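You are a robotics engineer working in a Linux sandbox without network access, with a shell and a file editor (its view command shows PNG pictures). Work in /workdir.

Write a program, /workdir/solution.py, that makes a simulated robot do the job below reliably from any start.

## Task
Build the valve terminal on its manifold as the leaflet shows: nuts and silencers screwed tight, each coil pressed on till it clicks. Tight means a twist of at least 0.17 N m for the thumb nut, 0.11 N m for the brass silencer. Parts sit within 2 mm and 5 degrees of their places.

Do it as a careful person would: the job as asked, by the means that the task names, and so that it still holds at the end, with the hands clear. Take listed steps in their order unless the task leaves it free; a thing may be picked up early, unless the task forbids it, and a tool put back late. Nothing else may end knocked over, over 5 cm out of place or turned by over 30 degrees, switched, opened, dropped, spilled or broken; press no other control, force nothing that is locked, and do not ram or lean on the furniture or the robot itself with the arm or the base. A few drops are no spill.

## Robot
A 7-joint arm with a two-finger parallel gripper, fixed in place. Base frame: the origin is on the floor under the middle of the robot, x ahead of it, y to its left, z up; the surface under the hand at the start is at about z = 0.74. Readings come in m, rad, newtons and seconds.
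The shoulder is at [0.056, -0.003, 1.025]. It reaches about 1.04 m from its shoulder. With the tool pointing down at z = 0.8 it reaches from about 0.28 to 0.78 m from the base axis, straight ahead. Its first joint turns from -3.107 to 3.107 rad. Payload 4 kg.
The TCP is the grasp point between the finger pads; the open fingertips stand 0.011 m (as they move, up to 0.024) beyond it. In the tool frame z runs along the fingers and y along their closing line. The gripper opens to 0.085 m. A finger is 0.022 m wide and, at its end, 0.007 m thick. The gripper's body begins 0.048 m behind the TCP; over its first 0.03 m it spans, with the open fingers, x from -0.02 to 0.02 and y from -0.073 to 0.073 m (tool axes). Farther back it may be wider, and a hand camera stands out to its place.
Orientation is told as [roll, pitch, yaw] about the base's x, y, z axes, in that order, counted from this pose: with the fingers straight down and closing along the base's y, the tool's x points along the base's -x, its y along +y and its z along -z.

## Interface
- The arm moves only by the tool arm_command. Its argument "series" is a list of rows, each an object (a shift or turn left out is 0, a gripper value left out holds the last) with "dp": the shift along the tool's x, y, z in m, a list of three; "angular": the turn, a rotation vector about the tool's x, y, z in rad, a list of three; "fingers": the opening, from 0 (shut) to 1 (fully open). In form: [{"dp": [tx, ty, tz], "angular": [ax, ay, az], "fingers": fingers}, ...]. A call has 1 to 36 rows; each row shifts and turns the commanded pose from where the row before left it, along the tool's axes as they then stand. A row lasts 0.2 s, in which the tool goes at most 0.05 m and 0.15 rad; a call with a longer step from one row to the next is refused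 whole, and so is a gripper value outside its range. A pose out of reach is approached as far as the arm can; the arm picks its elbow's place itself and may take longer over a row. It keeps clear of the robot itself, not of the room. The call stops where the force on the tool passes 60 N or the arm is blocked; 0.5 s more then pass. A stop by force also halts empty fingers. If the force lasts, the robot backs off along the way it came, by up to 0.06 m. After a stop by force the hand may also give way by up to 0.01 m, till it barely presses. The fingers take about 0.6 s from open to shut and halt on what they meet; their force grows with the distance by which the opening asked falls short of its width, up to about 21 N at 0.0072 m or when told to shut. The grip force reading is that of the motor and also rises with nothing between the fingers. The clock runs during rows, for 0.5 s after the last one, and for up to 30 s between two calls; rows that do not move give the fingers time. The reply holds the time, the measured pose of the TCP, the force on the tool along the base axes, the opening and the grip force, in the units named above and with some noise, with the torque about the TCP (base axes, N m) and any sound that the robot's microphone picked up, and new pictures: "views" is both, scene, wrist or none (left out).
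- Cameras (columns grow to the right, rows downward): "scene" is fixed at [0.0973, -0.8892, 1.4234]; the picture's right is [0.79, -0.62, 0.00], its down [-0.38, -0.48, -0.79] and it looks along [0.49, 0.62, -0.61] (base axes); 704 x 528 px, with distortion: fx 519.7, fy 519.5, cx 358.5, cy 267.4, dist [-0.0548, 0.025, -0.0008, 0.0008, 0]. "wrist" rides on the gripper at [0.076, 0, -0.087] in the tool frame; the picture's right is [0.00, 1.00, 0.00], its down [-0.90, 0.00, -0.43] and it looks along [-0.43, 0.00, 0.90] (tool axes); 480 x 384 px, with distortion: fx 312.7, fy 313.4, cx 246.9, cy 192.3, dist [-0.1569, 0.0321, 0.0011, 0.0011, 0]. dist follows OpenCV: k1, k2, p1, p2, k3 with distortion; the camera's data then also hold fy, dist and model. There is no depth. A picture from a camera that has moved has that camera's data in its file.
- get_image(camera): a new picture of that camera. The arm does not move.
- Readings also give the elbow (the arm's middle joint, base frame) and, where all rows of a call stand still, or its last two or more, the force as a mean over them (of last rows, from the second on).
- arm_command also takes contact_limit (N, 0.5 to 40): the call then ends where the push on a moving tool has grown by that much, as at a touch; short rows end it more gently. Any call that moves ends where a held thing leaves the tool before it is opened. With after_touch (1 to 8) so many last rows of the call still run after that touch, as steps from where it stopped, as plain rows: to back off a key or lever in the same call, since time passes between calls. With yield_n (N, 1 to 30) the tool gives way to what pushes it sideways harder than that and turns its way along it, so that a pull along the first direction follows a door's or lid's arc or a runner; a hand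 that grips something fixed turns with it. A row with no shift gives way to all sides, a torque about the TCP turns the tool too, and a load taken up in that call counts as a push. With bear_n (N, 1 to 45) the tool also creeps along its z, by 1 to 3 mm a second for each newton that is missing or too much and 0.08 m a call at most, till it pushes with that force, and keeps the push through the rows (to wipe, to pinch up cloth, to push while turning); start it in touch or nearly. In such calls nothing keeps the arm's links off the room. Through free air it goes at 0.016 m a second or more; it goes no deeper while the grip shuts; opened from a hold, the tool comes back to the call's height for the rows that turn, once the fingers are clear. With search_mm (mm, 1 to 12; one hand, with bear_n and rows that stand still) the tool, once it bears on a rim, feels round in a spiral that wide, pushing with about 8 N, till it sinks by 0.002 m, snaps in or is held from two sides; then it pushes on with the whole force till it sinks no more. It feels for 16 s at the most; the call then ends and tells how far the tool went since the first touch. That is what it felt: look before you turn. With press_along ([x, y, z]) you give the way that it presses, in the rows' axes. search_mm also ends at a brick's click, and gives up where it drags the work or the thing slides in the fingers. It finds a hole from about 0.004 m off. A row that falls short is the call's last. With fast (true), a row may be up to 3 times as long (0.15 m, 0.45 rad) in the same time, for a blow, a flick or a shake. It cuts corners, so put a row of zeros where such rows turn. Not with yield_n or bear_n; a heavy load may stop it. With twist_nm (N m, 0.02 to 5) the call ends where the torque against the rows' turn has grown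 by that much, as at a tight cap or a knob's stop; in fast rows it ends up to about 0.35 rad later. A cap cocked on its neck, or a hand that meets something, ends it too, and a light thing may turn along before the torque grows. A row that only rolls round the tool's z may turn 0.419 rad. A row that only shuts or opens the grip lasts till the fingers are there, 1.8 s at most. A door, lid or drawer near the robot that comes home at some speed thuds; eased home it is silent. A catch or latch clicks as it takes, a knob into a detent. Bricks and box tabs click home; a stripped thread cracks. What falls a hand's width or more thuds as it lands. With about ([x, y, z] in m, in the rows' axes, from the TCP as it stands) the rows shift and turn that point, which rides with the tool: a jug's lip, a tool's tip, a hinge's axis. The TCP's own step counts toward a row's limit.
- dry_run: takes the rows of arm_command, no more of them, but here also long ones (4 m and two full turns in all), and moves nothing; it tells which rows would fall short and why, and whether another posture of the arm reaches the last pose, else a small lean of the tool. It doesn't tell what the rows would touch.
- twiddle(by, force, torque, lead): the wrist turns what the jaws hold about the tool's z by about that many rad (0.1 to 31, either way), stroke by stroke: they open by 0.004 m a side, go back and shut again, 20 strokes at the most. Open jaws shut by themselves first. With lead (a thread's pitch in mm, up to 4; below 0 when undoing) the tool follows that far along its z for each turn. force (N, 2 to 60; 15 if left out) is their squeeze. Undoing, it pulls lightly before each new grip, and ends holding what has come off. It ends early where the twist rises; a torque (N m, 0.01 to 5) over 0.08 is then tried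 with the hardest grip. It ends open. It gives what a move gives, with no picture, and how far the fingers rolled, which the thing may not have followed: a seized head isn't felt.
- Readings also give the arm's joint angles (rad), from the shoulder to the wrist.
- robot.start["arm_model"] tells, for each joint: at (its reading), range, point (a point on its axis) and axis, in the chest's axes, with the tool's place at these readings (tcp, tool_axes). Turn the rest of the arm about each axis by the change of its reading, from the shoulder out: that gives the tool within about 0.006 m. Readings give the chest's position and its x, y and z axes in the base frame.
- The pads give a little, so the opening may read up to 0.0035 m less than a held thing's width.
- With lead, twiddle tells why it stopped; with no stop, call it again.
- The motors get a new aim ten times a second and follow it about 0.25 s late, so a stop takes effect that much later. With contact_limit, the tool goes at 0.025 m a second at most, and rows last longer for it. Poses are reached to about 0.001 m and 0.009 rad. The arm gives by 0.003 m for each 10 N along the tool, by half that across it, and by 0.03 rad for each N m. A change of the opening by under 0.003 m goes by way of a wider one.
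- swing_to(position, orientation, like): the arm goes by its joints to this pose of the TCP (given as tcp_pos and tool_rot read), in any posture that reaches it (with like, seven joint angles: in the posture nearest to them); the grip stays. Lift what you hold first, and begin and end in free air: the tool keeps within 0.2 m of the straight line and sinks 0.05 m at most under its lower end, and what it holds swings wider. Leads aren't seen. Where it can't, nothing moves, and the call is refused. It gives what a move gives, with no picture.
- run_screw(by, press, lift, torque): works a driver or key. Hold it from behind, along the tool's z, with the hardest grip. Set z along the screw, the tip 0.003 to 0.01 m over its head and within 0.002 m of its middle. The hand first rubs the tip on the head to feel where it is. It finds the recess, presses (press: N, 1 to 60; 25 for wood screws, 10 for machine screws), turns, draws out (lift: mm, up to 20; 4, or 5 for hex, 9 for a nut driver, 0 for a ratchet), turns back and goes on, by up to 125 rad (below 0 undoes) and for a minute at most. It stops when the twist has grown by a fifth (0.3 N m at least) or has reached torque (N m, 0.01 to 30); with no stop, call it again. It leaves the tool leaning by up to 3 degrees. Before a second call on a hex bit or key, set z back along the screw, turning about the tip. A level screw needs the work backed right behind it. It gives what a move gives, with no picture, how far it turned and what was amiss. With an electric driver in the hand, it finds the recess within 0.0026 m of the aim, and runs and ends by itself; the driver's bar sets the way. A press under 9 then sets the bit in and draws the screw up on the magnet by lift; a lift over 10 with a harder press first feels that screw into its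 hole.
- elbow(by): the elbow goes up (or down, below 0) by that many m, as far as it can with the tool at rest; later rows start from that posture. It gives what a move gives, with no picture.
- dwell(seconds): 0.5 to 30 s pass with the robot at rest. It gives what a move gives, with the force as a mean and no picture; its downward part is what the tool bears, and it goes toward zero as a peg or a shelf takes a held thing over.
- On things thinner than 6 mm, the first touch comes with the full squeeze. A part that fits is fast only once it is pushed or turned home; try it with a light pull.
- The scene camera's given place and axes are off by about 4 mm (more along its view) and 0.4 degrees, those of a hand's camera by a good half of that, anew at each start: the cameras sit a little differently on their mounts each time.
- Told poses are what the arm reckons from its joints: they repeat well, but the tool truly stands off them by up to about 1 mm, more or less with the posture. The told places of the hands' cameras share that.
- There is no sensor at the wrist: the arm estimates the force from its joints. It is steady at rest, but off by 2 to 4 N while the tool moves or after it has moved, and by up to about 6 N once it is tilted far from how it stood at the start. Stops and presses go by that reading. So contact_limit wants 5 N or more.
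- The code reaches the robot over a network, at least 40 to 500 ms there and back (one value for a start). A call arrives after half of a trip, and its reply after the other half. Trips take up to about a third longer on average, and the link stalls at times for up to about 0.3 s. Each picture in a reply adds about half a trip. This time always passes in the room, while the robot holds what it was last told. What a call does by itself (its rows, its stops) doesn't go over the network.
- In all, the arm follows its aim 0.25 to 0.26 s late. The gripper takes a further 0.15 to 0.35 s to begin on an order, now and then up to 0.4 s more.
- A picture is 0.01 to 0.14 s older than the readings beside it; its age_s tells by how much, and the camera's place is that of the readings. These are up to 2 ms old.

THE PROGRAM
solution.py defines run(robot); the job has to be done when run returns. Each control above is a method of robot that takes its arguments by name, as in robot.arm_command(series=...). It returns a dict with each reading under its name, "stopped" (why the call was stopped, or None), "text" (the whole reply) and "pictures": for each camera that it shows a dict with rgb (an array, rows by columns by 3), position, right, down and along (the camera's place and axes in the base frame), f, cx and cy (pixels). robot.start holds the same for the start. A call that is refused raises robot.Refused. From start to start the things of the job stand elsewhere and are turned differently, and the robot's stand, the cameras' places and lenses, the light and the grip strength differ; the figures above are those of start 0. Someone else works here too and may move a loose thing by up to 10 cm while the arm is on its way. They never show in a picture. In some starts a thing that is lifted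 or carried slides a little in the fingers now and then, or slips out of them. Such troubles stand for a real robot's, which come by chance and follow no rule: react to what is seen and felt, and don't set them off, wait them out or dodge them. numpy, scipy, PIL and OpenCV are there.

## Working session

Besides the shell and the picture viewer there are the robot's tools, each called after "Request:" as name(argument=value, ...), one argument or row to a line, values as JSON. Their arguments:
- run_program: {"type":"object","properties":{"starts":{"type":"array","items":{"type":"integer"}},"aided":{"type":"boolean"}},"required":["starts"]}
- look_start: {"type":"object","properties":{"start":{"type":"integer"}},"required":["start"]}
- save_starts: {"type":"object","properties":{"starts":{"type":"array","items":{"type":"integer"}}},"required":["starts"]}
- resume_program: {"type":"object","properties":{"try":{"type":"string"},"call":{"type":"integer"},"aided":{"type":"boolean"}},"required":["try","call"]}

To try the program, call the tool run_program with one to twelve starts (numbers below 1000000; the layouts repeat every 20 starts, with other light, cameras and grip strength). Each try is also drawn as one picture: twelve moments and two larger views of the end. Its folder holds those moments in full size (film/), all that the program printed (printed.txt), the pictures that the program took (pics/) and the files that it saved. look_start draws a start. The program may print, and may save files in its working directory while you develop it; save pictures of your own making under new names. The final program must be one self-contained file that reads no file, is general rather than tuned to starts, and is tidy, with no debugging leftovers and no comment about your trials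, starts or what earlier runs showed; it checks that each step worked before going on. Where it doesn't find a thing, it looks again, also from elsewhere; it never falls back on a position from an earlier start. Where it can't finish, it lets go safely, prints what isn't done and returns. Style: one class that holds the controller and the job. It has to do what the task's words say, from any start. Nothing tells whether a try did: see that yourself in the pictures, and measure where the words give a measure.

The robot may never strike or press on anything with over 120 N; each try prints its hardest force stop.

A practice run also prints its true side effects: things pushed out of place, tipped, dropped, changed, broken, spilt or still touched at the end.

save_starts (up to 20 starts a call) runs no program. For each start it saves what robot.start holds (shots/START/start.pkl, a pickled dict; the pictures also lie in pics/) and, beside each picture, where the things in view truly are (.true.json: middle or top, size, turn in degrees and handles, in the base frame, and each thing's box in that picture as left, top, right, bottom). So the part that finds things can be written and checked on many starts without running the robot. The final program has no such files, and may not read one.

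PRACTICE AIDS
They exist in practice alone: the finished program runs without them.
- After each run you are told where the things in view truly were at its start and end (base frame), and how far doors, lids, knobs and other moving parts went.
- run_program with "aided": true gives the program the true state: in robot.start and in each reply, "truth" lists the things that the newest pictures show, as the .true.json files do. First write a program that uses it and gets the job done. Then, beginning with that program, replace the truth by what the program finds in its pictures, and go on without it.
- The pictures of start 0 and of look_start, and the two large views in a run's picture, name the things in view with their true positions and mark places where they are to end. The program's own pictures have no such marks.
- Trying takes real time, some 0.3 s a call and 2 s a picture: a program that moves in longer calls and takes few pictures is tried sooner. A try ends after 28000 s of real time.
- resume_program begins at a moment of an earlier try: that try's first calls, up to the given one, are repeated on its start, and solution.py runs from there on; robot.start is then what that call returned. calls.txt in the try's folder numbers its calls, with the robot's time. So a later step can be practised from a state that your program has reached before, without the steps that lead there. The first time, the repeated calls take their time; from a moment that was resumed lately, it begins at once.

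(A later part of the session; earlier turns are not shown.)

```bash
cd /workdir; cat src/2_arm.py
```

```text
class Unfinished(Exception):
    """The job can't go on."""


class ValveTerminalJob:
    """The arm's controller, its eyes and the assembly job."""

    def __init__(self, robot):
        self.robot = robot
        self.clicked = False
        self._note(robot.start)
        self.aim = self.tool.copy()
        self.mount = np.eye(4)
        self.white = None
        self.station = None
        self.fixtures = {}
        self.parts = []
        self.held = None
        self.doubts = []

    # ------------------------------------------------------------------------ moving

    def _note(self, reply):
        self.reply = reply
        attitude = turn(Rotation.from_euler("xyz", reply["tool_rot"]).as_rotvec()) @ DOWN
        self.tool = moved_to(attitude, 1000 * np.array(reply["tcp_pos"]))
        self.opening = float(np.clip(1000 * reply["width"], 0, FULLY_OPEN))
        self.clicked |= any(line.startswith("heard") and ("snap" in line or "click" in line)
                            for line in reply["text"].splitlines())
        return reply

    def _follow(self, poses, opening=None, **options):
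        """Sends one row for each pose; False if the arm was stopped or fell short."""
        for first in range(0, len(poses), ROWS_PER_CALL):
            rows = []
            for pose in poses[first:first + ROWS_PER_CALL]:
                step = inv(self.aim) @ pose
                rows.append({"dp": (step[:3, 3] / 1000).tolist(),
                             "angular": rotation_of(step).tolist()})
                self.aim = pose
            if opening is not None:
                rows[0]["fingers"] = opening / FULLY_OPEN
            stopped = self._note(self.robot.arm_command(series=rows, **options))["stopped"]
            lag = inv(self.aim) @ self.tool
            if stopped or norm(lag[:3, 3]) > 15 or norm(rotation_of(lag)) > 0.15:
                self.aim = self.tool.copy()
                return False
        if norm(self.reply["contact_force"]) < 4:
            gain = 1.0 if norm(lag[:3, 3]) > 3 or norm(rotation_of(lag)) > 0.02 else 0.4
            self.aim = self.aim @ shift(*gain * lag[:3, 3]) @ turn(gain * rotation_of(lag))
        return True

    @staticmethod
    def _wrist(tool):
        """The wrist's distance from the shoulder and its three angles, with the elbow up."""
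        wrist = apply(tool, -HAND_LENGTH * Z) - SHOULDER
        span = norm(wrist)
        along = wrist / span
        above = unit(Z - along * along[2])
        forward = min((span ** 2 + UPPER_ARM ** 2 - FOREARM ** 2) / (2 * span), UPPER_ARM)
        elbow = forward * along + np.sqrt(UPPER_ARM ** 2 - forward ** 2) * above
        forearm = unit(wrist - elbow)
        hinge = unit(np.cross(forearm, tool[:3, 2]))
        return Record(span=span, swivel=angle_between(hinge, np.cross(Z, along)),
                      bend=angle_between(forearm, tool[:3, 2]),
                      roll=np.arctan2(hinge @ tool[:3, 0], -hinge @ tool[:3, 1]))

    def _reaches(self, tool):
        wrist = self._wrist(tool)
        return (NEAREST <= wrist.span <= REACH and wrist.swivel < 1.8 and 0.28 < wrist.bend < 1.98
                and abs(wrist.roll) < 2.97)

    @staticmethod
    def _within_reach(tool):
        """The pose, moved level towards the robot or away from it as the arm's length asks."""
        wrist = apply(tool, -HAND_LENGTH * Z) - SHOULDER
        limits = np.sqrt(np.maximum(np.array([NEAREST, REACH]) ** 2 - wrist[2] ** 2, 0))
        return shift(*np.clip(norm(wrist[:2]), *limits) * unit(wrist[:2]) - wrist[:2]) @ tool

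    @staticmethod
    def _lean_and_yaw(tool):
        lean = turn_onto(-Z, tool[:3, 2])
        level = turn(-lean) @ tool
        return lean, np.arctan2(-level[0, 1], level[1, 1])

    def _line(self, start, goal, stride=ROW_SHIFT):
        """Poses along a straight line, turning the way round that the wrist's roll allows."""
        (lean0, yaw0), (lean1, yaw1) = self._lean_and_yaw(start), self._lean_and_yaw(goal)
        travel = goal[:3, 3] - start[:3, 3]

        def between(share, spin):
            attitude = turn(lean0 + share * (lean1 - lean0)) @ turn((yaw0 + share * spin) * Z)
            return moved_to(attitude @ DOWN, start[:3, 3] + share * travel)

        spin = wrap(yaw1 - yaw0)
        if abs(spin) > 0.05 or norm(travel[:2]) > 20:
            rolls = [self._wrist(between(s, spin)).roll for s in np.linspace(0, 1, 9)]
            roll = np.unwrap([self.reply["joint angles"][6]] + rolls)[-1]
            spin -= roll - wrap(roll)
        count = int(max(norm(travel) / stride, (abs(spin) + norm(lean1 - lean0)) / ROW_TURN)) + 1
        return [between(k / count, spin) for k in range(1, count + 1)]

    def _slide(self, goal, stride=ROW_SHIFT, **options):
        return self._follow(self._line(self.aim, goal, stride), **options)

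    def _settle(self, goal):
        """Goes slowly to a pose nearby, and corrects what the arm falls short by."""
        self._slide(goal, 5.0)
        for _ in range(2):
            if norm(self.tool[:2, 3] - goal[:2, 3]) > 0.35:
                self._slide(goal)

    def _roll(self, angle, pitch=0.0, stride=ROW_ROLL, **options):
        """Turns the tool about its z, and follows a thread of this pitch."""
        count = int(abs(angle) / stride) + 1
        return self._follow([self.aim @ turn(a * Z) @ shift(z=pitch * a / (2 * PI))
                             for a in np.linspace(0, angle, count + 1)[1:]], **options)

    def _grip(self, opening):
        self._note(self.robot.arm_command(series=[{"fingers": min(opening / FULLY_OPEN, 1.0)}]))

    def _obstacles(self, without=None):
        solids = [s for group in self.fixtures.values() for s in group]
        for part in self.parts:
            if part is not without and part is not self.held:
                solids += placed(part.pose, SHAPES[part.kind])
        return solids

    def _route(self, goal, opening):
        """Rows to a pose: straight if that is free, else over the top, else round the front.

        A held part is carried no higher than it has to be.
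        """
        points = np.vstack([finger_points(round(max(self.opening, opening or 0)), 11), BODY_POINTS])
        if self.held:
            points = np.vstack([points, skin(placed(self.held.grip, SHAPES[self.held.kind]), 11)])
        solids = self._obstacles()

        def room(pose):
            return distance(solids, apply(pose, points), 20.0).min()

        def is_free(pose):
            wrist = self._wrist(pose)
            return wrist.bend >= least_bend and wrist.swivel < 1.9 and room(pose) >= least_room

        def raised(pose, height, back=0.0, upright=False):
            if upright:
                pose = moved_to(turn(-self._lean_and_yaw(pose)[0]) @ pose, pose[:3, 3])
            rise = max(TABLE_HEIGHT + height - pose[2, 3], 0)
            return self._within_reach(shift(*-back * unit(pose[:2, 3]), rise) @ pose)

        def low_route():
            line = [self.aim] + self._line(self.aim, goal, 30)
            rises = [next((h for h in range(0, 150, 10) if room(shift(z=h) @ pose) > 17), 150)
                     for pose in line]
            return [self._within_reach(shift(z=max(rises[max(k - 1, 0):k + 2])) @ pose)
                    for k, pose in enumerate(line)] + [goal]

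        least_room = min(14.0, room(self.aim) - 0.5, room(goal) - 0.5)
        least_bend = min(0.45, self._wrist(self.aim).bend - 0.03, self._wrist(goal).bend - 0.03)
        routes = [[goal], low_route()] if self.held else [[goal]]
        for height, *middle in ((90,), (90, 0, True), (165, 0, True), (165, 100, True),
                                (220, 200, True)):
            routes.append([raised(self.aim, height), raised(self.aim, height, *middle),
                           raised(goal, height, *middle), raised(goal, height), goal])
        for corners in routes:
            poses = [self.aim]
            for corner in corners:
                if norm(corner - poses[-1]) > 1e-6 or corner is goal:
                    poses += [self._within_reach(p) for p in self._line(poses[-1], corner, 42)]
            if all(map(is_free, poses[1:-1] + [(a + b) / 2 for a, b in zip(poses, poses[1:])])):
                break
        path = [poses[0]]
        for pose in poses[1:]:
            far = norm(pose[:3, 3] - path[-1][:3, 3]) > ROW_SHIFT
            path += self._line(path[-1], pose) if far else [pose]
        return path[1:]

    def _travel(self, goal, opening=None):
        """Goes to a pose through free air, in the arm's usual posture; False if it can't."""
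        for attempt in range(2):
            if attempt:
                if self.held and not self._still_held():
                    return False
                self._go_home()
            arrived = self._follow(self._route(goal, opening), opening)
            _, _, elbow_swing, _, _, wrist_bend, _ = self.reply["joint angles"]
            if arrived and wrist_bend > 0:
                if abs(elbow_swing) > 0.6 and abs(self._wrist(self.tool).roll) < 2.6:
                    self._note(self.robot.elbow(by=0.3))
                return True
        return False

    def _go_home(self):
        """Lifts the hand clear and swings it to the bench's front, elbow up and wrist mid-way."""
        self.aim = self.tool.copy()
        self._follow([self._within_reach(shift(z=rise) @ self.tool)
                      for rise in np.arange(0, max(HOME[2] - self.tool[2, 3], 1), 25.0)])
        bearing = float(np.arctan2(self.tool[1, 3], self.tool[0, 3]))
        with suppress(self.robot.Refused):
            self._note(self.robot.swing_to(
                position=(apply(turn(bearing * Z), HOME) / 1000).tolist(),
                orientation=[0, 0, wrap(bearing + PI)], like=[bearing, 0.3, 0, 1.5, 0, 1.3, 0]))
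        self.aim = self.tool.copy()

    # ------------------------------------------------------------------------ seeing

    def _view(self, picture, on_wrist=True):
        told = np.eye(4)
        u, _, v = np.linalg.svd(np.array([picture[k] for k in ("right", "down", "along")]).T)
        told[:3, :3], told[:3, 3] = u @ v, 1000 * np.array(picture["position"])
        lens = np.array([[picture["f"], 0, picture["cx"]],
                         [0, picture.get("fy", picture["f"]), picture["cy"]], [0, 0, 1]])
        return Record(rgb=np.asarray(picture["rgb"]), told=told, lens=lens, tool=self.tool,
                      pose=told @ self.mount if on_wrist else told, opening=self.opening,
                      dist=np.array(picture.get("dist", np.zeros(5)), float), on_wrist=on_wrist)

    def _snap(self):
        """A wrist picture with the arm at rest."""
        self._note(self.robot.dwell(seconds=0.5))
        view = self._view(self.robot.get_image(camera="wrist")["pictures"]["wrist"])
        if self.white is not None:
            self._prepare(view)
        return view

    @staticmethod
    def _project(view, points, pose=None):
        pose = view.pose if pose is None else pose
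        local = (points - pose[:3, 3]) @ pose[:3, :3]
        x, y = np.moveaxis(local[..., :2] / np.maximum(local[..., 2:], 1.0), -1, 0)
        r2 = np.minimum(x * x + y * y, 2.0)
        k1, k2, p1, p2, k3 = view.dist
        radial = 1 + r2 * (k1 + r2 * (k2 + r2 * k3))
        bent = np.stack([x * (radial + 2 * p1 * y + 2 * p2 * x) + p2 * r2,
                         y * (radial + 2 * p2 * x + 2 * p1 * y) + p1 * r2], -1)
        return np.clip(bent * np.diag(view.lens)[:2] + view.lens[:2, 2], -3000, 3000)

    @staticmethod
    def _at_height(view, pixels, height):
        """Where the rays through the pixels meet a level plane."""
        flat = cv2.undistortPoints(np.array(pixels, float).reshape(-1, 1, 2), view.lens, view.dist)
        rays = np.c_[flat[:, 0], np.ones(len(flat))] @ view.pose[:3, :3].T
        return view.pose[:3, 3] + rays * (height - view.pose[2, 3]) / np.minimum(rays[:, 2:], -0.05)

    def _look(self, target, span, unlike=(), yaws=None, leans=(0.0, 0.3, 0.55, 0.8)):
        """Looks at a point from about `span` away, from another side than the views `unlike`."""
        outwards = unit(np.r_[target[:2] - SHOULDER[:2], 0])
        roll_now = self.reply["joint angles"][6]
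        solids, points = self._obstacles(), np.vstack([finger_points(FULLY_OPEN, 11), BODY_POINTS])
        if yaws is None:
            yaws = self._lean_and_yaw(self.aim)[1] + np.arange(16) * PI / 8
        options = []
        for yaw in yaws:
            for lean in leans:
                attitude = turn(lean * np.cross(outwards, Z)) @ turn(yaw * Z) @ DOWN
                sight = apply(attitude, CAMERA_SIGHT)
                alike = max([sight @ unit(target - v.pose[:3, 3]) for v in unlike], default=0)
                for extra in (0, 30, 70):
                    eye = target - (span + extra) * sight
                    tool = moved_to(attitude, eye - apply(attitude, CAMERA_AT))
                    if self._reaches(tool):
                        wrist = self._wrist(tool)
                        cost = (0.4 * abs(wrist.roll - roll_now) + 2 * ramp(wrist.bend, 0.6, 0.3)
                                + 5 * ramp(abs(wrist.roll), 2.75, 2.97) + lean + extra / 50
                                + 4 * (1 + sight[2]) + 3 * ramp(alike, 0.87, 1))
                        options.append((cost, tool, eye))
        options.sort(key=lambda option: option[0])
        around = target + 13 * np.array([X, -X, Y, -Y])
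        exposed = around[distance(solids, around) > 0]
        best = None
        for cost, tool, eye in options:
            if best and cost > best[0]:
                break
            if distance(solids, apply(tool, points), 15.0).min() < 15:
                continue
            if len(exposed):
                rays = exposed[:, None] + np.linspace(0.08, 0.9, 40)[:, None] * (eye - exposed)[:, None]
                cost += 3 * np.mean(distance(solids, rays, 1.0).min(1) < 0)
            if not best or cost < best[0]:
                best = cost, tool
        if not best:
            return None
        self._travel(best[1], FULLY_OPEN)
        return self._snap()

    # ------------------------------------------------------------------------ the manifold

    @staticmethod
    def _dark_dots(view):
        """Centres of small round dark spots on a bright ground."""
        grey = cv2.cvtColor(view.rgb, cv2.COLOR_RGB2GRAY).astype(np.float32)
        disc = cv2.getStructuringElement(cv2.MORPH_ELLIPSE, (19, 19))
        ground = cv2.morphologyEx(grey, cv2.MORPH_CLOSE, disc)
        depth = 1 - grey / np.maximum(ground, 1)
        mask = (depth > 0.5) & (ground > 0.45 * np.median(grey))
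        _, labels, stats, _ = cv2.connectedComponentsWithStats(mask.astype(np.uint8))
        dots = []
        for label, (_, _, w, h, area) in enumerate(stats):
            if 5 <= area <= 200 and area > 0.55 * w * h and max(w, h) <= 2 * min(w, h):
                rows, cols = np.nonzero(cv2.dilate((labels == label).astype(np.uint8), None))
                weights = ramp(depth[rows, cols], 0.15, 0.7)
                dots.append(np.average(np.c_[cols, rows], axis=0, weights=weights))
        return np.array(dots).reshape(-1, 2)

    def _match_manifold(self, view):
        """The station's rough pose, facing the robot, from the pattern of air holes; or None."""
        dots = self._dark_dots(view)
        if len(dots) < 10:
            return None
        dots = self._at_height(view, dots, TABLE_HEIGHT - TABLE)
        best = 9.0, None
        for a, b in np.argwhere(np.abs(norm(dots[:, None] - dots, axis=2) - 152) < 5):
            across = dots[a] - dots[b]
            pose = shift(*(dots[a] + dots[b]) / 2) @ turn(np.arctan2(-across[0], across[1]) * Z)
            misses = norm(apply(pose, AIR_HOLES)[:, None] - dots, axis=2).min(1)
            score = np.exp(-(misses / 2.5) ** 2).sum()
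            if score > best[0] and pose[:2, 0] @ pose[:2, 3] > 0:
                best = score, pose
        return best[1]

    @staticmethod
    def _sample(image, pixels):
        grid = pixels.reshape(len(pixels), -1, 2).astype(np.float32)
        values = cv2.remap(image, grid, None, cv2.INTER_LINEAR, borderMode=cv2.BORDER_REPLICATE)
        return unpacked(values).reshape(pixels.shape[:-1] + image.shape[2:])

    def _calibrate(self, views, guess):
        """Fits the station's pose and the camera's true mount; False unless the holes agree."""
        dots = [self._dark_dots(view) for view in views]

        def poses(p):
            return shift(*p[:3]) @ turn(p[3] * Z), shift(*p[4:7]) @ turn(p[7:])

        def predicted(p):
            station, mount = poses(p)
            return [self._project(v, apply(station, AIR_HOLES), v.told @ mount) for v in views]

        p = np.r_[guess[:3, 3], rotation_of(guess)[2], np.zeros(6)]
        for gate in (12.0, 5.0, 2.5):
            matches = []
            for holes, found in zip(predicted(p), dots):
                offsets = np.r_[found, [(-99, -99)]][None] - holes[:, None]
                trials = offsets.reshape(-1, 2)
                trials = np.r_[[(0, 0)], trials[norm(trials, axis=1) < gate]]
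                misses = norm(offsets[None] - trials[:, None, None], axis=3)
                misses = misses[np.minimum(misses.min(2), 3).sum(1).argmin()]
                seen = misses.min(1) < 2.5
                matches.append((seen, found[misses.argmin(1)[seen]]))

            def residuals(p):
                errors = [(holes[seen] - found).ravel()
                          for holes, (seen, found) in zip(predicted(p), matches)]
                priors = np.r_[(p[2] - TABLE_HEIGHT + TABLE) / 1.0, p[4:7] / 3, p[7:] / 0.004]
                return np.concatenate(errors + [priors])

            fit = least_squares(residuals, p, loss="soft_l1", x_scale="jac")
            p = fit.x
        agreeing = np.sum(norm(fit.fun[:-7].reshape(-1, 2), axis=1) < 0.7)
        if agreeing < 0.85 * len(AIR_HOLES) * len(views):
            return False
        self.station, self.mount = poses(p)
        for view in views:
            view.pose = view.told @ self.mount
        return True

    def _station_hints(self):
        """Where to look for the manifold: by the green seal plates, then all along the bench."""
        view = self._view(self.robot.start["pictures"]["scene"], on_wrist=False)
        rgb = view.rgb / np.median(view.rgb, axis=(0, 1))
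        rows, cols = np.nonzero(rgb[..., 1] > 1.4 * rgb[..., [0, 2]].max(2) + 0.05)
        hints = []
        if len(rows):
            green = self._at_height(view, np.c_[cols, rows][::len(rows) // 600 + 1], TABLE_HEIGHT + 20)
            close = norm(green[:, None] - green, axis=2) < 110
            rack = green[close[close.sum(1).argmax()]].mean(0)
            hints.append(rack - 120 * unit(np.r_[rack[:2], 0]))
        return hints + [np.array([560 * np.cos(a), 560 * np.sin(a), TABLE_HEIGHT])
                        for a in (0, 0.4, -0.4, 0.8, -0.8, 1.2, -1.2)]

    def _find_station(self):
        """Finds the manifold and calibrates the camera on it; gives the views that this took."""
        for hint in self._station_hints():
            yaw = np.arctan2(hint[1], hint[0]) + PI
            first = self._look(hint, 350, yaws=yaw + np.array([PI / 2, -PI / 2]))
            self.station = first and self._match_manifold(first)
            if self.station is None:
                continue
            self.fixtures = {"table": [box(2000, 2000, (0, TABLE_HEIGHT), "ground")],
                             "manifold": placed(self.station, MANIFOLD),
                             "neighbours": placed(self.station, NEIGHBOURS),
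                             "leaflet": placed(self.station @ shift(-15) @ LEAFLET_POSE,
                                               [box((0, 90), 310, (0, 310))])}
            side = np.sign(self.reply["joint angles"][6])
            views = [first] + [self._look(self.station[:3, 3], 200, leans=(0.0, 0.2),
                                          yaws=yaw + side * spin * PI * np.array([1, 0.8]))
                               for spin in (0.5, 0.0, -0.5)]
            views = [view for view in views if view]
            if len(views) > 2 and any(self._calibrate(views, self.station @ shift(x, y))
                                      for y in (0, 38, -38) for x in (0, 11, -11)):
                self.fixtures["manifold"] = placed(self.station, MANIFOLD)
                self.fixtures["table"] = [box(2000, 2000, (0, self.station[2, 3] + TABLE), "ground")]
                self.white = np.median([view.rgb[::8, ::8] for view in views], axis=(0, 1, 2))
                for view in views:
                    self._prepare(view)
                return views
        raise Unfinished("the manifold wasn't found")
```

```bash
cd /workdir; cat src/3_parts.py
```

```text
    # ------------------------------------------------------------------------ finding parts

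    def _prepare(self, view):
        """Adds to a view its colour maps and its field of edges (as doubled angles)."""
        if hasattr(view, "maps"):
            return
        view.smooth = cv2.GaussianBlur((view.rgb / self.white).astype(np.float32), (0, 0), 0.7)
        logs = np.log(view.smooth + 0.06)
        chroma = logs[..., 0] - logs[..., 1] + 1j * (logs[..., 2] - logs[..., 1])
        view.maps = {}
        for colour, (hue, spread) in HUES.items():
            ratio = chroma / hue
            view.maps[colour] = packed(ramp(ratio.real, 0.25, 0.65)
                                       * ramp(np.abs(np.angle(ratio)), spread + 0.08, spread))
        view.maps["dark"] = packed(ramp(view.smooth.max(2), 0.78, 0.36)
                                   * ramp(np.abs(chroma), 0.45, 0.25))
        grey = logs.mean(2)
        filled = cv2.morphologyEx(grey, cv2.MORPH_CLOSE, np.ones((15, 15)))
        view.maps["hole"] = packed(ramp(filled - grey, 0.12, 0.5))
        slopes = [cv2.Sobel(logs, -1, *order, scale=1 / 8) for order in ((1, 0), (0, 1))]
        field = ((slopes[0] + 1j * slopes[1]) ** 2).sum(2)
        field, strength = np.dstack([field.real, field.imag]), np.abs(field)[..., None]
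        view.edges = packed(field / (strength + 0.02 ** 2 + 5 * np.median(strength)))
        view.wide_edges = cv2.GaussianBlur(view.edges, (0, 0), 1.2)
        view.sharp_edges = packed(field / (strength + 0.1 ** 2))
        fine = grey - cv2.GaussianBlur(grey, (0, 0), 1.5)
        field = (cv2.Sobel(fine, -1, 1, 0) + 1j * cv2.Sobel(fine, -1, 0, 1)) ** 2
        field /= cv2.GaussianBlur(np.abs(field), (0, 0), 1.2) + 8 * np.median(np.abs(field)) + 0.003
        view.stripes = packed(cv2.GaussianBlur(np.dstack([field.real, field.imag]), (0, 0), 1.0))
        view.hand = placed(view.tool, finger_solids(view.opening)) if view.on_wrist else []

    def _in_frame(self, view, points, margin=3):
        pixels = self._project(view, points)
        return ((pixels > margin) & (pixels < np.array(view.rgb.shape[1::-1]) - margin)).all(-1)

    def _outline(self, shape, pose, view, others=(), spacing=1.6):
        """The shape's edge points that show in a view, and the colours on their two sides."""
        solids, eye = placed(pose, shape), view.pose[:3, 3]
        points, ways = edges(solids, eye, spacing)
        own = trace(solids, eye, points)[0] > 1 - 0.4 / norm(pose[:3, 3] - eye)
        points, ways = points[own], ways[own]
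        shown = self._in_frame(view, points) & (trace(others, eye, points)[0] > 0.99)
        across = unit(np.cross(ways, points - eye))[shown]
        points = points[shown]
        beside = points + np.array([-0.7, 0.7, -2.0, 2.0])[:, None, None] * across
        palette = np.array([s.colour or "metal" for s in solids] + [""])
        sides = palette[trace(solids, eye, beside.reshape(-1, 3))[1]].reshape(4, -1)
        crowded = (sides[0] == sides[1]) & (sides[2] != sides[3])
        side_on = abs(pose[:3, 2] @ unit(pose[:3, 3] - eye)) < 0.7
        maps = {colour: view.maps[colour] for colour in set(sides[:2].ravel()) & set(view.maps)}
        return Record(points=points, across=across, sides=sides[:2], crowded=crowded, maps=maps,
                      share=shown.mean(), knurl=solids[0] if side_on and "knurl" in palette else None)

    def _knurl_match(self, view, head, moves):
        """How much more a nut, seen from its side, shows lengthwise stripes than its surround."""
        centre, axis = head.pose[:3, 3], head.pose[:3, 2]
        sideways = unit(np.cross(axis, view.pose[:3, 3] - centre))
        frame = np.array([sideways, np.cross(sideways, axis), axis])
        u, v = unit(np.diff(self._project(view, centre + np.outer((-6, 6), axis)), axis=0)[0])
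        total = 0.0
        for weight, radius, across, along in KNURL_PATCHES:
            x, z = (grid.ravel() for grid in np.meshgrid(across, along))
            points = centre + np.c_[x, np.sqrt(np.maximum(radius ** 2 - x * x, 0)), z] @ frame
            stripes = self._sample(view.stripes, self._project(view, points[:, None] + moves))
            total += weight * ramp(stripes @ (v * v - u * u, -2 * u * v), 0.0, 0.5).mean(0)
        return total

    def _match(self, view, outline, moves=None):
        """How well edges and colours bear an outline out, as it is or for each move.

        Gives the mean (0 to 1) and the sum of what each point has over chance.
        """
        pixels = self._project(view, outline.points)
        normals = unit(self._project(view, outline.points + outline.across) - pixels)
        if moves is None:
            field, pixels = view.edges, pixels[:, None]
        else:
            field, pixels = view.wide_edges, self._project(view, outline.points[:, None] + moves)
        doubled = np.c_[normals[:, 0] ** 2 - normals[:, 1] ** 2, 2 * normals.prod(1)]
        edge_match = np.einsum("nok,nk->o", self._sample(field, pixels), doubled) / len(pixels)
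        if outline.knurl:
            grooves = self._knurl_match(view, outline.knurl, [(0, 0, 0)] if moves is None else moves)
            match = 0.8 * edge_match + 0.65 * grooves
            return match, len(pixels) * (match - 0.3)
        colour_match, count = 0.0, 0
        for colour, shades in outline.maps.items():
            for side, sign in ((0, -1), (1, 1)):
                inside = outline.sides[side] == colour
                rim = inside & ~np.isin(outline.sides[1 - side], (colour, "hole"))
                for chosen, way in ((inside, 1), (rim, -1)):
                    if chosen.any():
                        beside = pixels[chosen] + way * sign * 1.8 * normals[chosen, None]
                        colour_match += way * self._sample(shades, beside).sum(0)
                count += inside.sum()
        weight = min(count / 24, 0.5)
        return ((1 - weight) * edge_match + weight * colour_match / max(count, 1),
                len(pixels) * (edge_match - 0.3) + colour_match - 0.4 * count)

    def _edge_offsets(self, view, outline, reach):
        """How far across each outline point the pictured edge lies, and how sure that is."""
        ticks = np.arange(-reach - 1.2, reach + 1.3, 0.3)
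        pixels = self._project(view, outline.points[:, None] + ticks[:, None] * outline.across[:, None])
        shades = self._sample(view.smooth, pixels)
        steps = norm(shades[:, 4:] - shades[:, :-4], axis=2)
        rim = outline.sides[0] != outline.sides[1]
        agreement = np.zeros_like(steps)
        for colour, shades in outline.maps.items():
            sign = 1.0 * (outline.sides[1] == colour) - (outline.sides[0] == colour)
            shade = self._sample(shades, pixels)
            agreement += sign[:, None] * (shade[:, 4:] - shade[:, :-4])
        coloured = rim & np.isin(outline.sides, list(outline.maps)).any(0)
        ticks, rows = ticks[3:-3], np.arange(len(steps))
        left, centre, right = steps[:, :-2], steps[:, 1:-1], steps[:, 2:]
        worth = centre / (centre + 0.08) * (centre >= np.maximum(left, right))
        worth *= np.where(coloured[:, None], 0.3 + 1.2 * ramp(agreement[:, 1:-1], 0, 0.4), 0.8)
        best = (worth * np.exp(-0.5 * (ticks / reach) ** 2)).argmax(1)
        left, centre, right = left[rows, best], centre[rows, best], right[rows, best]
        offsets = ticks[best] + 0.15 * (right - left) / np.maximum(2 * centre - left - right, 1e-6)
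        return offsets, worth[rows, best] ** 2 * ~outline.crowded

    def _fit(self, kind, pose, views, others, slack, reaches, axes=np.eye(3)):
        """Moves a pose till the shape's edges lie on those in the views.

        `slack` says how far the middle may shift along `axes` and the part turn about them.
        """
        centre = apply(pose, MIDDLES[kind])
        stiffness, moved = np.diag(np.array(slack, float) ** -2), np.zeros(6)
        for reach in reaches:
            rows, offsets, weights = [], [], []
            for view in views:
                outline = self._outline(SHAPES[kind], pose, view, others + view.hand)
                if len(outline.points):
                    found, sure = self._edge_offsets(view, outline, reach)
                    rows.append(np.c_[outline.across @ axes,
                                      np.cross(outline.points - centre, outline.across) @ axes])
                    offsets.append(found)
                    weights.append(sure * (250 / norm(centre - view.pose[:3, 3])) ** 2)
            if not rows:
                break
            rows, offsets, weights = map(np.concatenate, (rows, offsets, weights))
            step = np.zeros(6)
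            for width in (reach, 0.5 * reach, 0.35 * reach, 0.35 * reach):
                weighted = rows.T * weights / (1 + ((offsets - rows @ step) / width) ** 2)
                step = np.linalg.solve(weighted @ rows + stiffness,
                                       weighted @ offsets - stiffness @ moved)
            moved += step
            pose = shift(*axes @ step[:3]) @ turn_about(centre, axes @ step[3:]) @ pose
            centre = centre + axes @ step[:3]
        return pose

    def _judge(self, kind, pose, views, others, least=0.3):
        """A part at this pose: its mean match, its summed evidence and how much of it shows."""
        part = Record(kind=kind, pose=pose, match=0.0, merit=0.0, shown=0.0, built=False,
                      tries=0, failed=[])
        for view in views:
            outline = self._outline(SHAPES[kind], pose, view, others + view.hand)
            if outline.share > least:
                (match,), (merit,) = self._match(view, outline)
                part.merit += merit
                part.match += outline.share * match
                part.shown += outline.share
        part.match /= max(part.shown, 1e-6)
        return part

    def _views_of(self, point, views):
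        """The few nearest views that have a point in their frame and clear of the fingers."""
        views = [v for v in views if self._in_frame(v, point) and norm(point - v.pose[:3, 3]) < 440
                 and trace(v.hand, v.pose[:3, 3], point[None])[1][0] < 0]
        return sorted(views, key=lambda v: norm(point - v.pose[:3, 3])
                      - 80 * self._in_frame(v, point, 30))[:3]

    def _around(self, point, without=None, within=130):
        """The solids that may hide or touch a part at this point."""
        return [s for s in self._obstacles(without)
                if norm(s.pose[:3, 3] - point) < norm(s.half) + within]

    def _measure(self, kind, pose, views, others):
        """Fits a resting part; it is taken to be square on its support unless a tilt fits better."""
        up, middle, level = pose[2, :3], MIDDLES[kind], None
        reaches = (1.5, 1.0) if kind == "thumb nut" and abs(up[2]) < 0.7 else (4, 2.5, 1.5, 1)
        if is_round(kind) and abs(up[2]) < 0.7:
            square = unit(up * (1, 1, 0))
        else:
            square = np.eye(3)[np.abs(up).argmax()] * np.sign(up[np.abs(up).argmax()])
        if up @ square > np.cos(0.4):
            level = pose @ turn_about(middle, turn_onto(square, up))
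            level = self._fit(kind, level, views, others, (8, 8, 3, 1e-4, 1e-4, 0.3), reaches)
            lowest = apply(level, SKINS[kind])[:, 2].min()
            supports = self.station[2, 3] + np.array([TABLE, BOARD, RESTS.get(kind, BOARD)])
            drop = min(supports - lowest, key=abs)
            if abs(drop) < 4:
                level = self._fit(kind, shift(z=drop) @ level, views, others,
                                  (3, 3, 1e-3, 1e-4, 1e-4, 0.1), (1.5, 1.0))
            level = self._judge(kind, level, views, others)
            if level.match > 0.8 or kind in FLAT_PARTS and level.match > GOOD_MATCH:
                return level
        tilted = self._fit(kind, pose, views, others, (8, 8, 3, 0.15, 0.15, 0.3), reaches + (1,))
        tilted = self._judge(kind, tilted, views, others)
        if level and level.match > tilted.match - 0.03 - 0.04 * is_round(kind):
            return level
        return tilted

    def _cover(self, view, solids):
        """A map that is 0 where the solids show in a view and 1 elsewhere."""
        free = np.ones(view.rgb.shape[:2], np.float32)
        for s in solids:
            points = skin([s], 15)
            points = points[(points - view.pose[:3, 3]) @ view.pose[:3, 2] > 20]
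            if len(points) and self._in_frame(view, points, -40).any():
                hull = cv2.convexHull(np.int32(self._project(view, points).round()))
                cv2.fillConvexPoly(free, hull, 0)
        return cv2.erode(free, np.ones((5, 5)))

    def _unexplained_edges(self, view, fallen):
        """The sharp edges that lie off all known things or, after a fall, off their edges."""
        solids, eye = [s for s in self._obstacles() if s.colour != "ground"], view.pose[:3, 3]
        busy = [s for s in solids if not fallen or s.colour == "mixed" or s.half.min() < 6.5]
        free = self._cover(view, busy + view.hand)
        points = edges([s for s in solids if s.colour != "mixed"], eye, 1.0, 300)[0]
        points = points[self._in_frame(view, points)]
        points = points[trace(solids, eye, points)[0] > 0.99]
        lines = np.ones_like(free)
        lines[tuple(np.int32(self._project(view, points).round()).T[::-1])] = 0
        return unpacked(view.sharp_edges) * (free * cv2.erode(lines, np.ones((5, 5))))[..., None]

    def _seeds(self, view, kind, fallen=False):
        """Pixels about which the view shows something of this kind that isn't known yet."""
        colours, solids = {s.colour for s in SHAPES[kind][:2]} & {"dark", *HUES}, self._obstacles()
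        pixels_per_mm = 0.9 * view.lens[0, 0] / (view.pose[2, 3] - TABLE_HEIGHT)
        if colours:
            if fallen and len(colours) > 1:
                colours, gain = {"yellow"}, 3
            else:
                gain = 1
            size = max(0.3 * SHAPES[kind][0].half[0], 6) * pixels_per_mm
            free = self._cover(view, view.hand + [s for s in solids if s.colour in {"mixed", *colours}])
            marks = gain * sum(unpacked(view.maps[colour]) for colour in colours) * free
            heat, least = cv2.GaussianBlur(marks, (0, 0), size), 2.2 * pixels_per_mm / size
        else:
            size, field = 4 * pixels_per_mm, self._unexplained_edges(view, fallen)
            heat = (cv2.GaussianBlur(norm(field, axis=2), (0, 0), size)
                    - 0.85 * norm(cv2.GaussianBlur(field, (0, 0), size), axis=2))
            least = 0.2 if fallen else 0.28
        heat += np.linspace(0, 0.01, heat.size).reshape(heat.shape)
        peaks = cv2.dilate(heat, np.ones((int(2.5 * size + 8) | 1,) * 2))
        rows, cols = np.nonzero((heat >= peaks) & (heat > least))
        return [(heat[row, col], np.array([col, row])) for row, col in zip(rows, cols)]

    def _on_bench(self, point):
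        x, y, _ = apply(inv(self.station), point)
        return -380 < x < 400 and abs(y) < 560 and norm(point[:2]) > 230

    def _filling(self, kind, pose, moves, view):
        """For each move, how much of the part would show in its colours, less how much not."""
        solids, size = placed(pose, SHAPES[kind]), np.ptp(SKINS[kind], axis=0)
        ticks = np.arange(-norm(size) / 2, norm(size) / 2, 3.5)
        grid = np.stack(np.meshgrid(ticks, ticks), -1).reshape(-1, 2)
        points = apply(pose, MIDDLES[kind]) + grid @ view.pose[:3, :2].T
        hits = trace([s for s in solids if s.half[2] > 0.5], view.pose[:3, 3], points)[1]
        total = 0.0
        for index, s in enumerate(s for s in solids if s.half[2] > 0.5):
            if s.colour in view.maps and np.any(hits == index):
                pixels = self._project(view, points[hits == index, None] + moves)
                total += (2 * self._sample(view.maps[s.colour], pixels) - 1).sum(0)
        return total * 3.5 ** 2 / np.sort(size)[1:].prod()

    def _best_move(self, kind, pose, moves, views, least=0.5, rough=False):
        """The pose after that one of the moves which the views bear out best, and its match.

        For a rough pose the coloured area counts besides the edges.
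        """
        total, shown = -norm(moves, axis=1) / 1000, 0.0
        for view in views:
            outline = self._outline(SHAPES[kind], pose, view, view.hand, 2.5)
            if outline.share > least:
                filling = self._filling(kind, pose, moves, view) if rough else 0
                total = total + outline.share * (self._match(view, outline, moves)[0] + 0.5 * filling)
                shown += outline.share
        return shift(*moves[total.argmax()]) @ pose, total.max() / max(shown, 1.6 * least)

    def _home_in(self, kind, pose, views, rough):
        """Tries ever smaller turns of a part that isn't upright, each with its best shift."""
        for angle, span in ((0.2, 6.0), (0.1, 3.0), (0.05, 1.5)):
            ticks = np.linspace(-span, span, 7)
            moves = np.stack(np.meshgrid(ticks, ticks, ticks[1::2]), -1).reshape(-1, 3)
            for axis in range(2 if is_round(kind) else 3):
                turned = [turn_about(apply(pose, MIDDLES[kind]), a * pose[:3, axis]) @ pose
                          for a in (0, angle, -angle)]
                pose = max((self._best_move(kind, p, moves, views, rough=rough and span > 2)
                            for p in turned), key=lambda trial: trial[1])[0]
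        return pose

    def _identify(self, kind, view, pixel, views, fallen=False):
        """The part of this kind that best explains what shows about a pixel, or None."""
        eye, ground = view.pose[:3, 3], self._at_height(view, pixel, TABLE_HEIGHT)[0]
        others, rise = self._around(ground), MARKS[kind][2]
        share = trace(others, eye - rise * Z, ground[None] - rise * Z)[0][0]
        middle = eye + min(share, 1.0) * (ground - eye)
        views, length = self._views_of(middle, views), SHAPES[kind][0].half[0]
        ticks = np.linspace(-1, 1, 13) * (8.5 if is_round(kind) else 16 if fallen else 13)
        grid = np.stack(np.meshgrid(ticks, ticks, [0]), -1).reshape(-1, 3)
        trials = []
        for attitude in rest_attitudes(kind) + (fallen_attitudes(kind) if fallen else []):
            centred = attitude @ shift(*-MARKS[kind])
            height = middle[2] - rise - apply(centred, SKINS[kind])[:, 2].min()
            pose = shift(*self._at_height(view, pixel, height)[0]) @ centred
            pose, match = self._best_move(kind, pose, grid, [view], rough=fallen)
            trials.append((match + 0.1 * (attitude[2, 2] > 0.99), pose))
        trials.sort(key=lambda trial: -trial[0])
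        heights = np.arange(-36, 37, 1.5) if fallen else np.arange(-9, 24, 1.5)
        found = []
        for match, pose in trials[:7 if fallen else 4]:
            if match > max(FAIR_MATCH[kind] - 0.14, trials[0][0] - 0.15):
                for _ in range(1 if is_round(kind) else 2):
                    pose = self._fit(kind, pose, [view], others, (8, 8, 1, 0.005, 0.005, 0.3), (4, 2))
                    sight = eye - apply(pose, MIDDLES[kind])
                    ways = [np.outer(heights, sight / sight[2])]
                    if not is_round(kind):
                        ways.append(np.outer(np.arange(-0.6 * length, 0.6 * length, 1.5), pose[:3, 0]))
                    for moves in ways:
                        pose = self._best_move(kind, pose, moves, views, rough=fallen)[0]
                if abs(pose[2, 2]) < 0.99 and (fallen or match > trials[0][0] - 0.08):
                    pose = self._home_in(kind, pose, views, fallen)
                found.append(self._measure(kind, pose, views, others))
        if found and max(part.match for part in found) > 0.4:
            best = max(found, key=lambda part: part.merit)
            found += [self._measure(kind, pose, views, others) for pose in look_alikes(best)]
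        found = [part for part in found if self._rests(part, others)]
        return max(found, key=self._credit, default=None)

    @staticmethod
    def _credit(part):
        """The evidence for a pose, in which standing upright counts too."""
        return part.merit + 6 * part.shown * (part.pose[2, 2] > 0.99)

    @staticmethod
    def _rests(part, others):
        """Whether a part is borne by something and sunk into nothing but a pin or post."""
        gaps = distance(others, apply(part.pose, SKINS[part.kind]))
        core = distance(others, middle_of(part)[None])[0]
        return part.shown > 0.5 and -6.5 < gaps.min() < 23 and core > (-4 if is_round(part.kind) else 1)

    def _discover(self, kind, views, fallen=False):
        """Adds the parts of a kind that the views show and that weren't known."""
        seeds = []
        for view in views:
            for heat, pixel in self._seeds(view, kind, fallen):
                point = self._at_height(view, pixel, TABLE_HEIGHT + 14)[0]
                span = norm(point - view.pose[:3, 3])
                if self._on_bench(point) and span < 420:
                    clear = self._in_frame(view, point, 35) * (pixel[1] < 230)
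                    seeds.append(Record(view=view, pixel=pixel, point=point,
                                        rank=heat * (1 + clear) / span))
        seeds.sort(key=lambda seed: -seed.rank)
        known, spots = len(self.parts), 0
        while seeds and not (fallen and spots >= (25 if self._missing(kind) else 8)):
            spots += 1
            group, best = [s for s in seeds if norm(s.point - seeds[0].point) < 16], None
            for seed in group[:3]:
                part = self._identify(kind, seed.view, seed.pixel, views, fallen)
                if part and (not best or part.match > best.match):
                    best = part
                if best and best.match > GOOD_MATCH or not (fallen or best and best.match > 0.35):
                    break
            seeds = [s for s in seeds if norm(s.point - group[0].point) >= 16]
            if best and best.match > FAIR_MATCH[kind]:
                self.parts.append(best)
                solids = placed(best.pose, SHAPES[kind])
                seeds = [s for s in seeds if distance(solids, np.linspace(
                    s.point, 0.85 * s.point + 0.15 * s.view.pose[:3, 3], 15)).min() > 6]
        if fallen:
            found, self.parts = self.parts[known:], self.parts[:known]
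            for part in sorted(found, key=self._credit, reverse=True):
                self.parts += [part] * self._missing(kind)

    def _is_known(self, part):
        return any(other is part for other in self.parts)

    def _forget(self, part):
        self.parts = [other for other in self.parts if other is not part]

    def _loose(self, kind=None):
        return [part for part in self.parts
                if not part.built and part is not self.held and kind in (None, part.kind)]

    def _missing(self, kind):
        return sum(part.kind == kind for part in self.parts) < NEEDED[kind]

    def _recheck(self, part, views):
        """Measures a loose part again if the views show it, and forgets it if it is gone."""
        middle = middle_of(part)
        views, others = self._views_of(middle, views), self._around(middle, part)
        if self._judge(part.kind, part.pose, views, others).shown < 0.7:
            return
        fresh = self._measure(part.kind, part.pose, views, others)
        if fresh.match < GOOD_MATCH or fresh.pose[2, 2] < 0.9:
            known = self.parts
            self._forget(part)
            pixel = self._project(views[0], apply(part.pose, MARKS[part.kind]))
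            fallen = fresh.pose[2, 2] < 0.9 or fresh.match < 0.6 and part.tries > 0.5
            other = self._identify(part.kind, views[0], pixel, views, fallen)
            self.parts = known
            if other and self._credit(other) > self._credit(fresh) + 5:
                fresh = other
        if fresh.match < FAIR_MATCH[part.kind] - 0.05:
            self._forget(part)
        elif fresh.shown > 1.3 or fresh.pose[2, 2] > 0.9999 or norm(middle_of(fresh) - middle) > 4:
            part.pose, part.match = fresh.pose, fresh.match

    def _observe(self, views, about=None):
        """Brings the map of loose parts up to date, everywhere in the views or about a point."""
        for part in self._loose():
            if about is None or norm(middle_of(part) - about) < 125:
                self._recheck(part, views)
        for kind in NEEDED:
            if self._missing(kind):
                self._discover(kind, views)

    def _locate_leaflet(self, views):
        """Slides and turns the leaflet's outline to where the views show most of it."""
        def pose_at(x, y, yaw):
            return self.station @ shift(x, y) @ moved_to(turn(yaw * Z) @ LEAFLET_POSE, LEAFLET_POSE[:3, 3])

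        sheet = np.concatenate([np.linspace((0, -207.5, 0), (0, 207.5, 0), 60)] + [
            np.linspace((0, y, 5), (0, y, 295), 60) for y in (-207.5, 207.5)])
        ways = np.repeat([Y, Z, Z], 60, axis=0)

        def support(place):
            pose, total = pose_at(*place), 0.0
            points = apply(pose, sheet)
            for view in views:
                pixels = self._project(view, points)
                along = unit(self._project(view, points + ways @ pose[:3, :3].T) - pixels)
                doubled = np.c_[along[:, 1] ** 2 - along[:, 0] ** 2, -2 * along.prod(1)]
                agreement = (self._sample(view.wide_edges, pixels) * doubled).sum(1)
                total += agreement[self._in_frame(view, points)].sum()
            return total

        place = np.zeros(3)
        for _ in range(2):
            place = max((np.r_[x, place[1], yaw] for x in np.arange(-30, 31, 2.5)
                         for yaw in np.arange(-0.09, 0.091, 0.015)), key=support)
            place = max((np.r_[place[0], y, place[2]] for y in np.arange(-120, 121, 2.0)), key=support)
        self.fixtures["leaflet"] = placed(pose_at(*place), LEAFLET)

    def _take_stock(self, views):
        """Maps the fixtures and the loose parts from the first round of views."""
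        scene = self._view(self.robot.start["pictures"]["scene"], on_wrist=False)
        self._prepare(scene)
        self._locate_leaflet(views + [scene])
        self._discover("seal plate", views)
        seals = [p.pose for p in self.parts if p.pose[2, 3] > TABLE_HEIGHT + 12]
        if len(seals) > 1:
            seals.sort(key=lambda pose: pose[:3, 3] @ self.station[:3, 1])
            row = seals[-1][:3, 3] - seals[0][:3, 3]
            rack = shift(*(seals[0][:3, 3] + row / 2)) @ turn(np.arctan2(-row[0], row[1]) * Z)
            self.fixtures["rack"] = placed(rack, RACK)
        self._discover("clamp bar", views)
        for bar in (p.pose for p in self.parts if p.kind == "clamp bar"):
            length = bar[:3, 0] * np.sign(bar[:3, 0] @ self.station[:3, 0])
            board = shift(*bar[:2, 3], TABLE_HEIGHT + 18) @ turn(np.arctan2(length[1], length[0]) * Z)
            self.fixtures["board"] = placed(board, FITTINGS_BOARD)
        for kind in list(NEEDED)[2:]:
            self._discover(kind, views)
```

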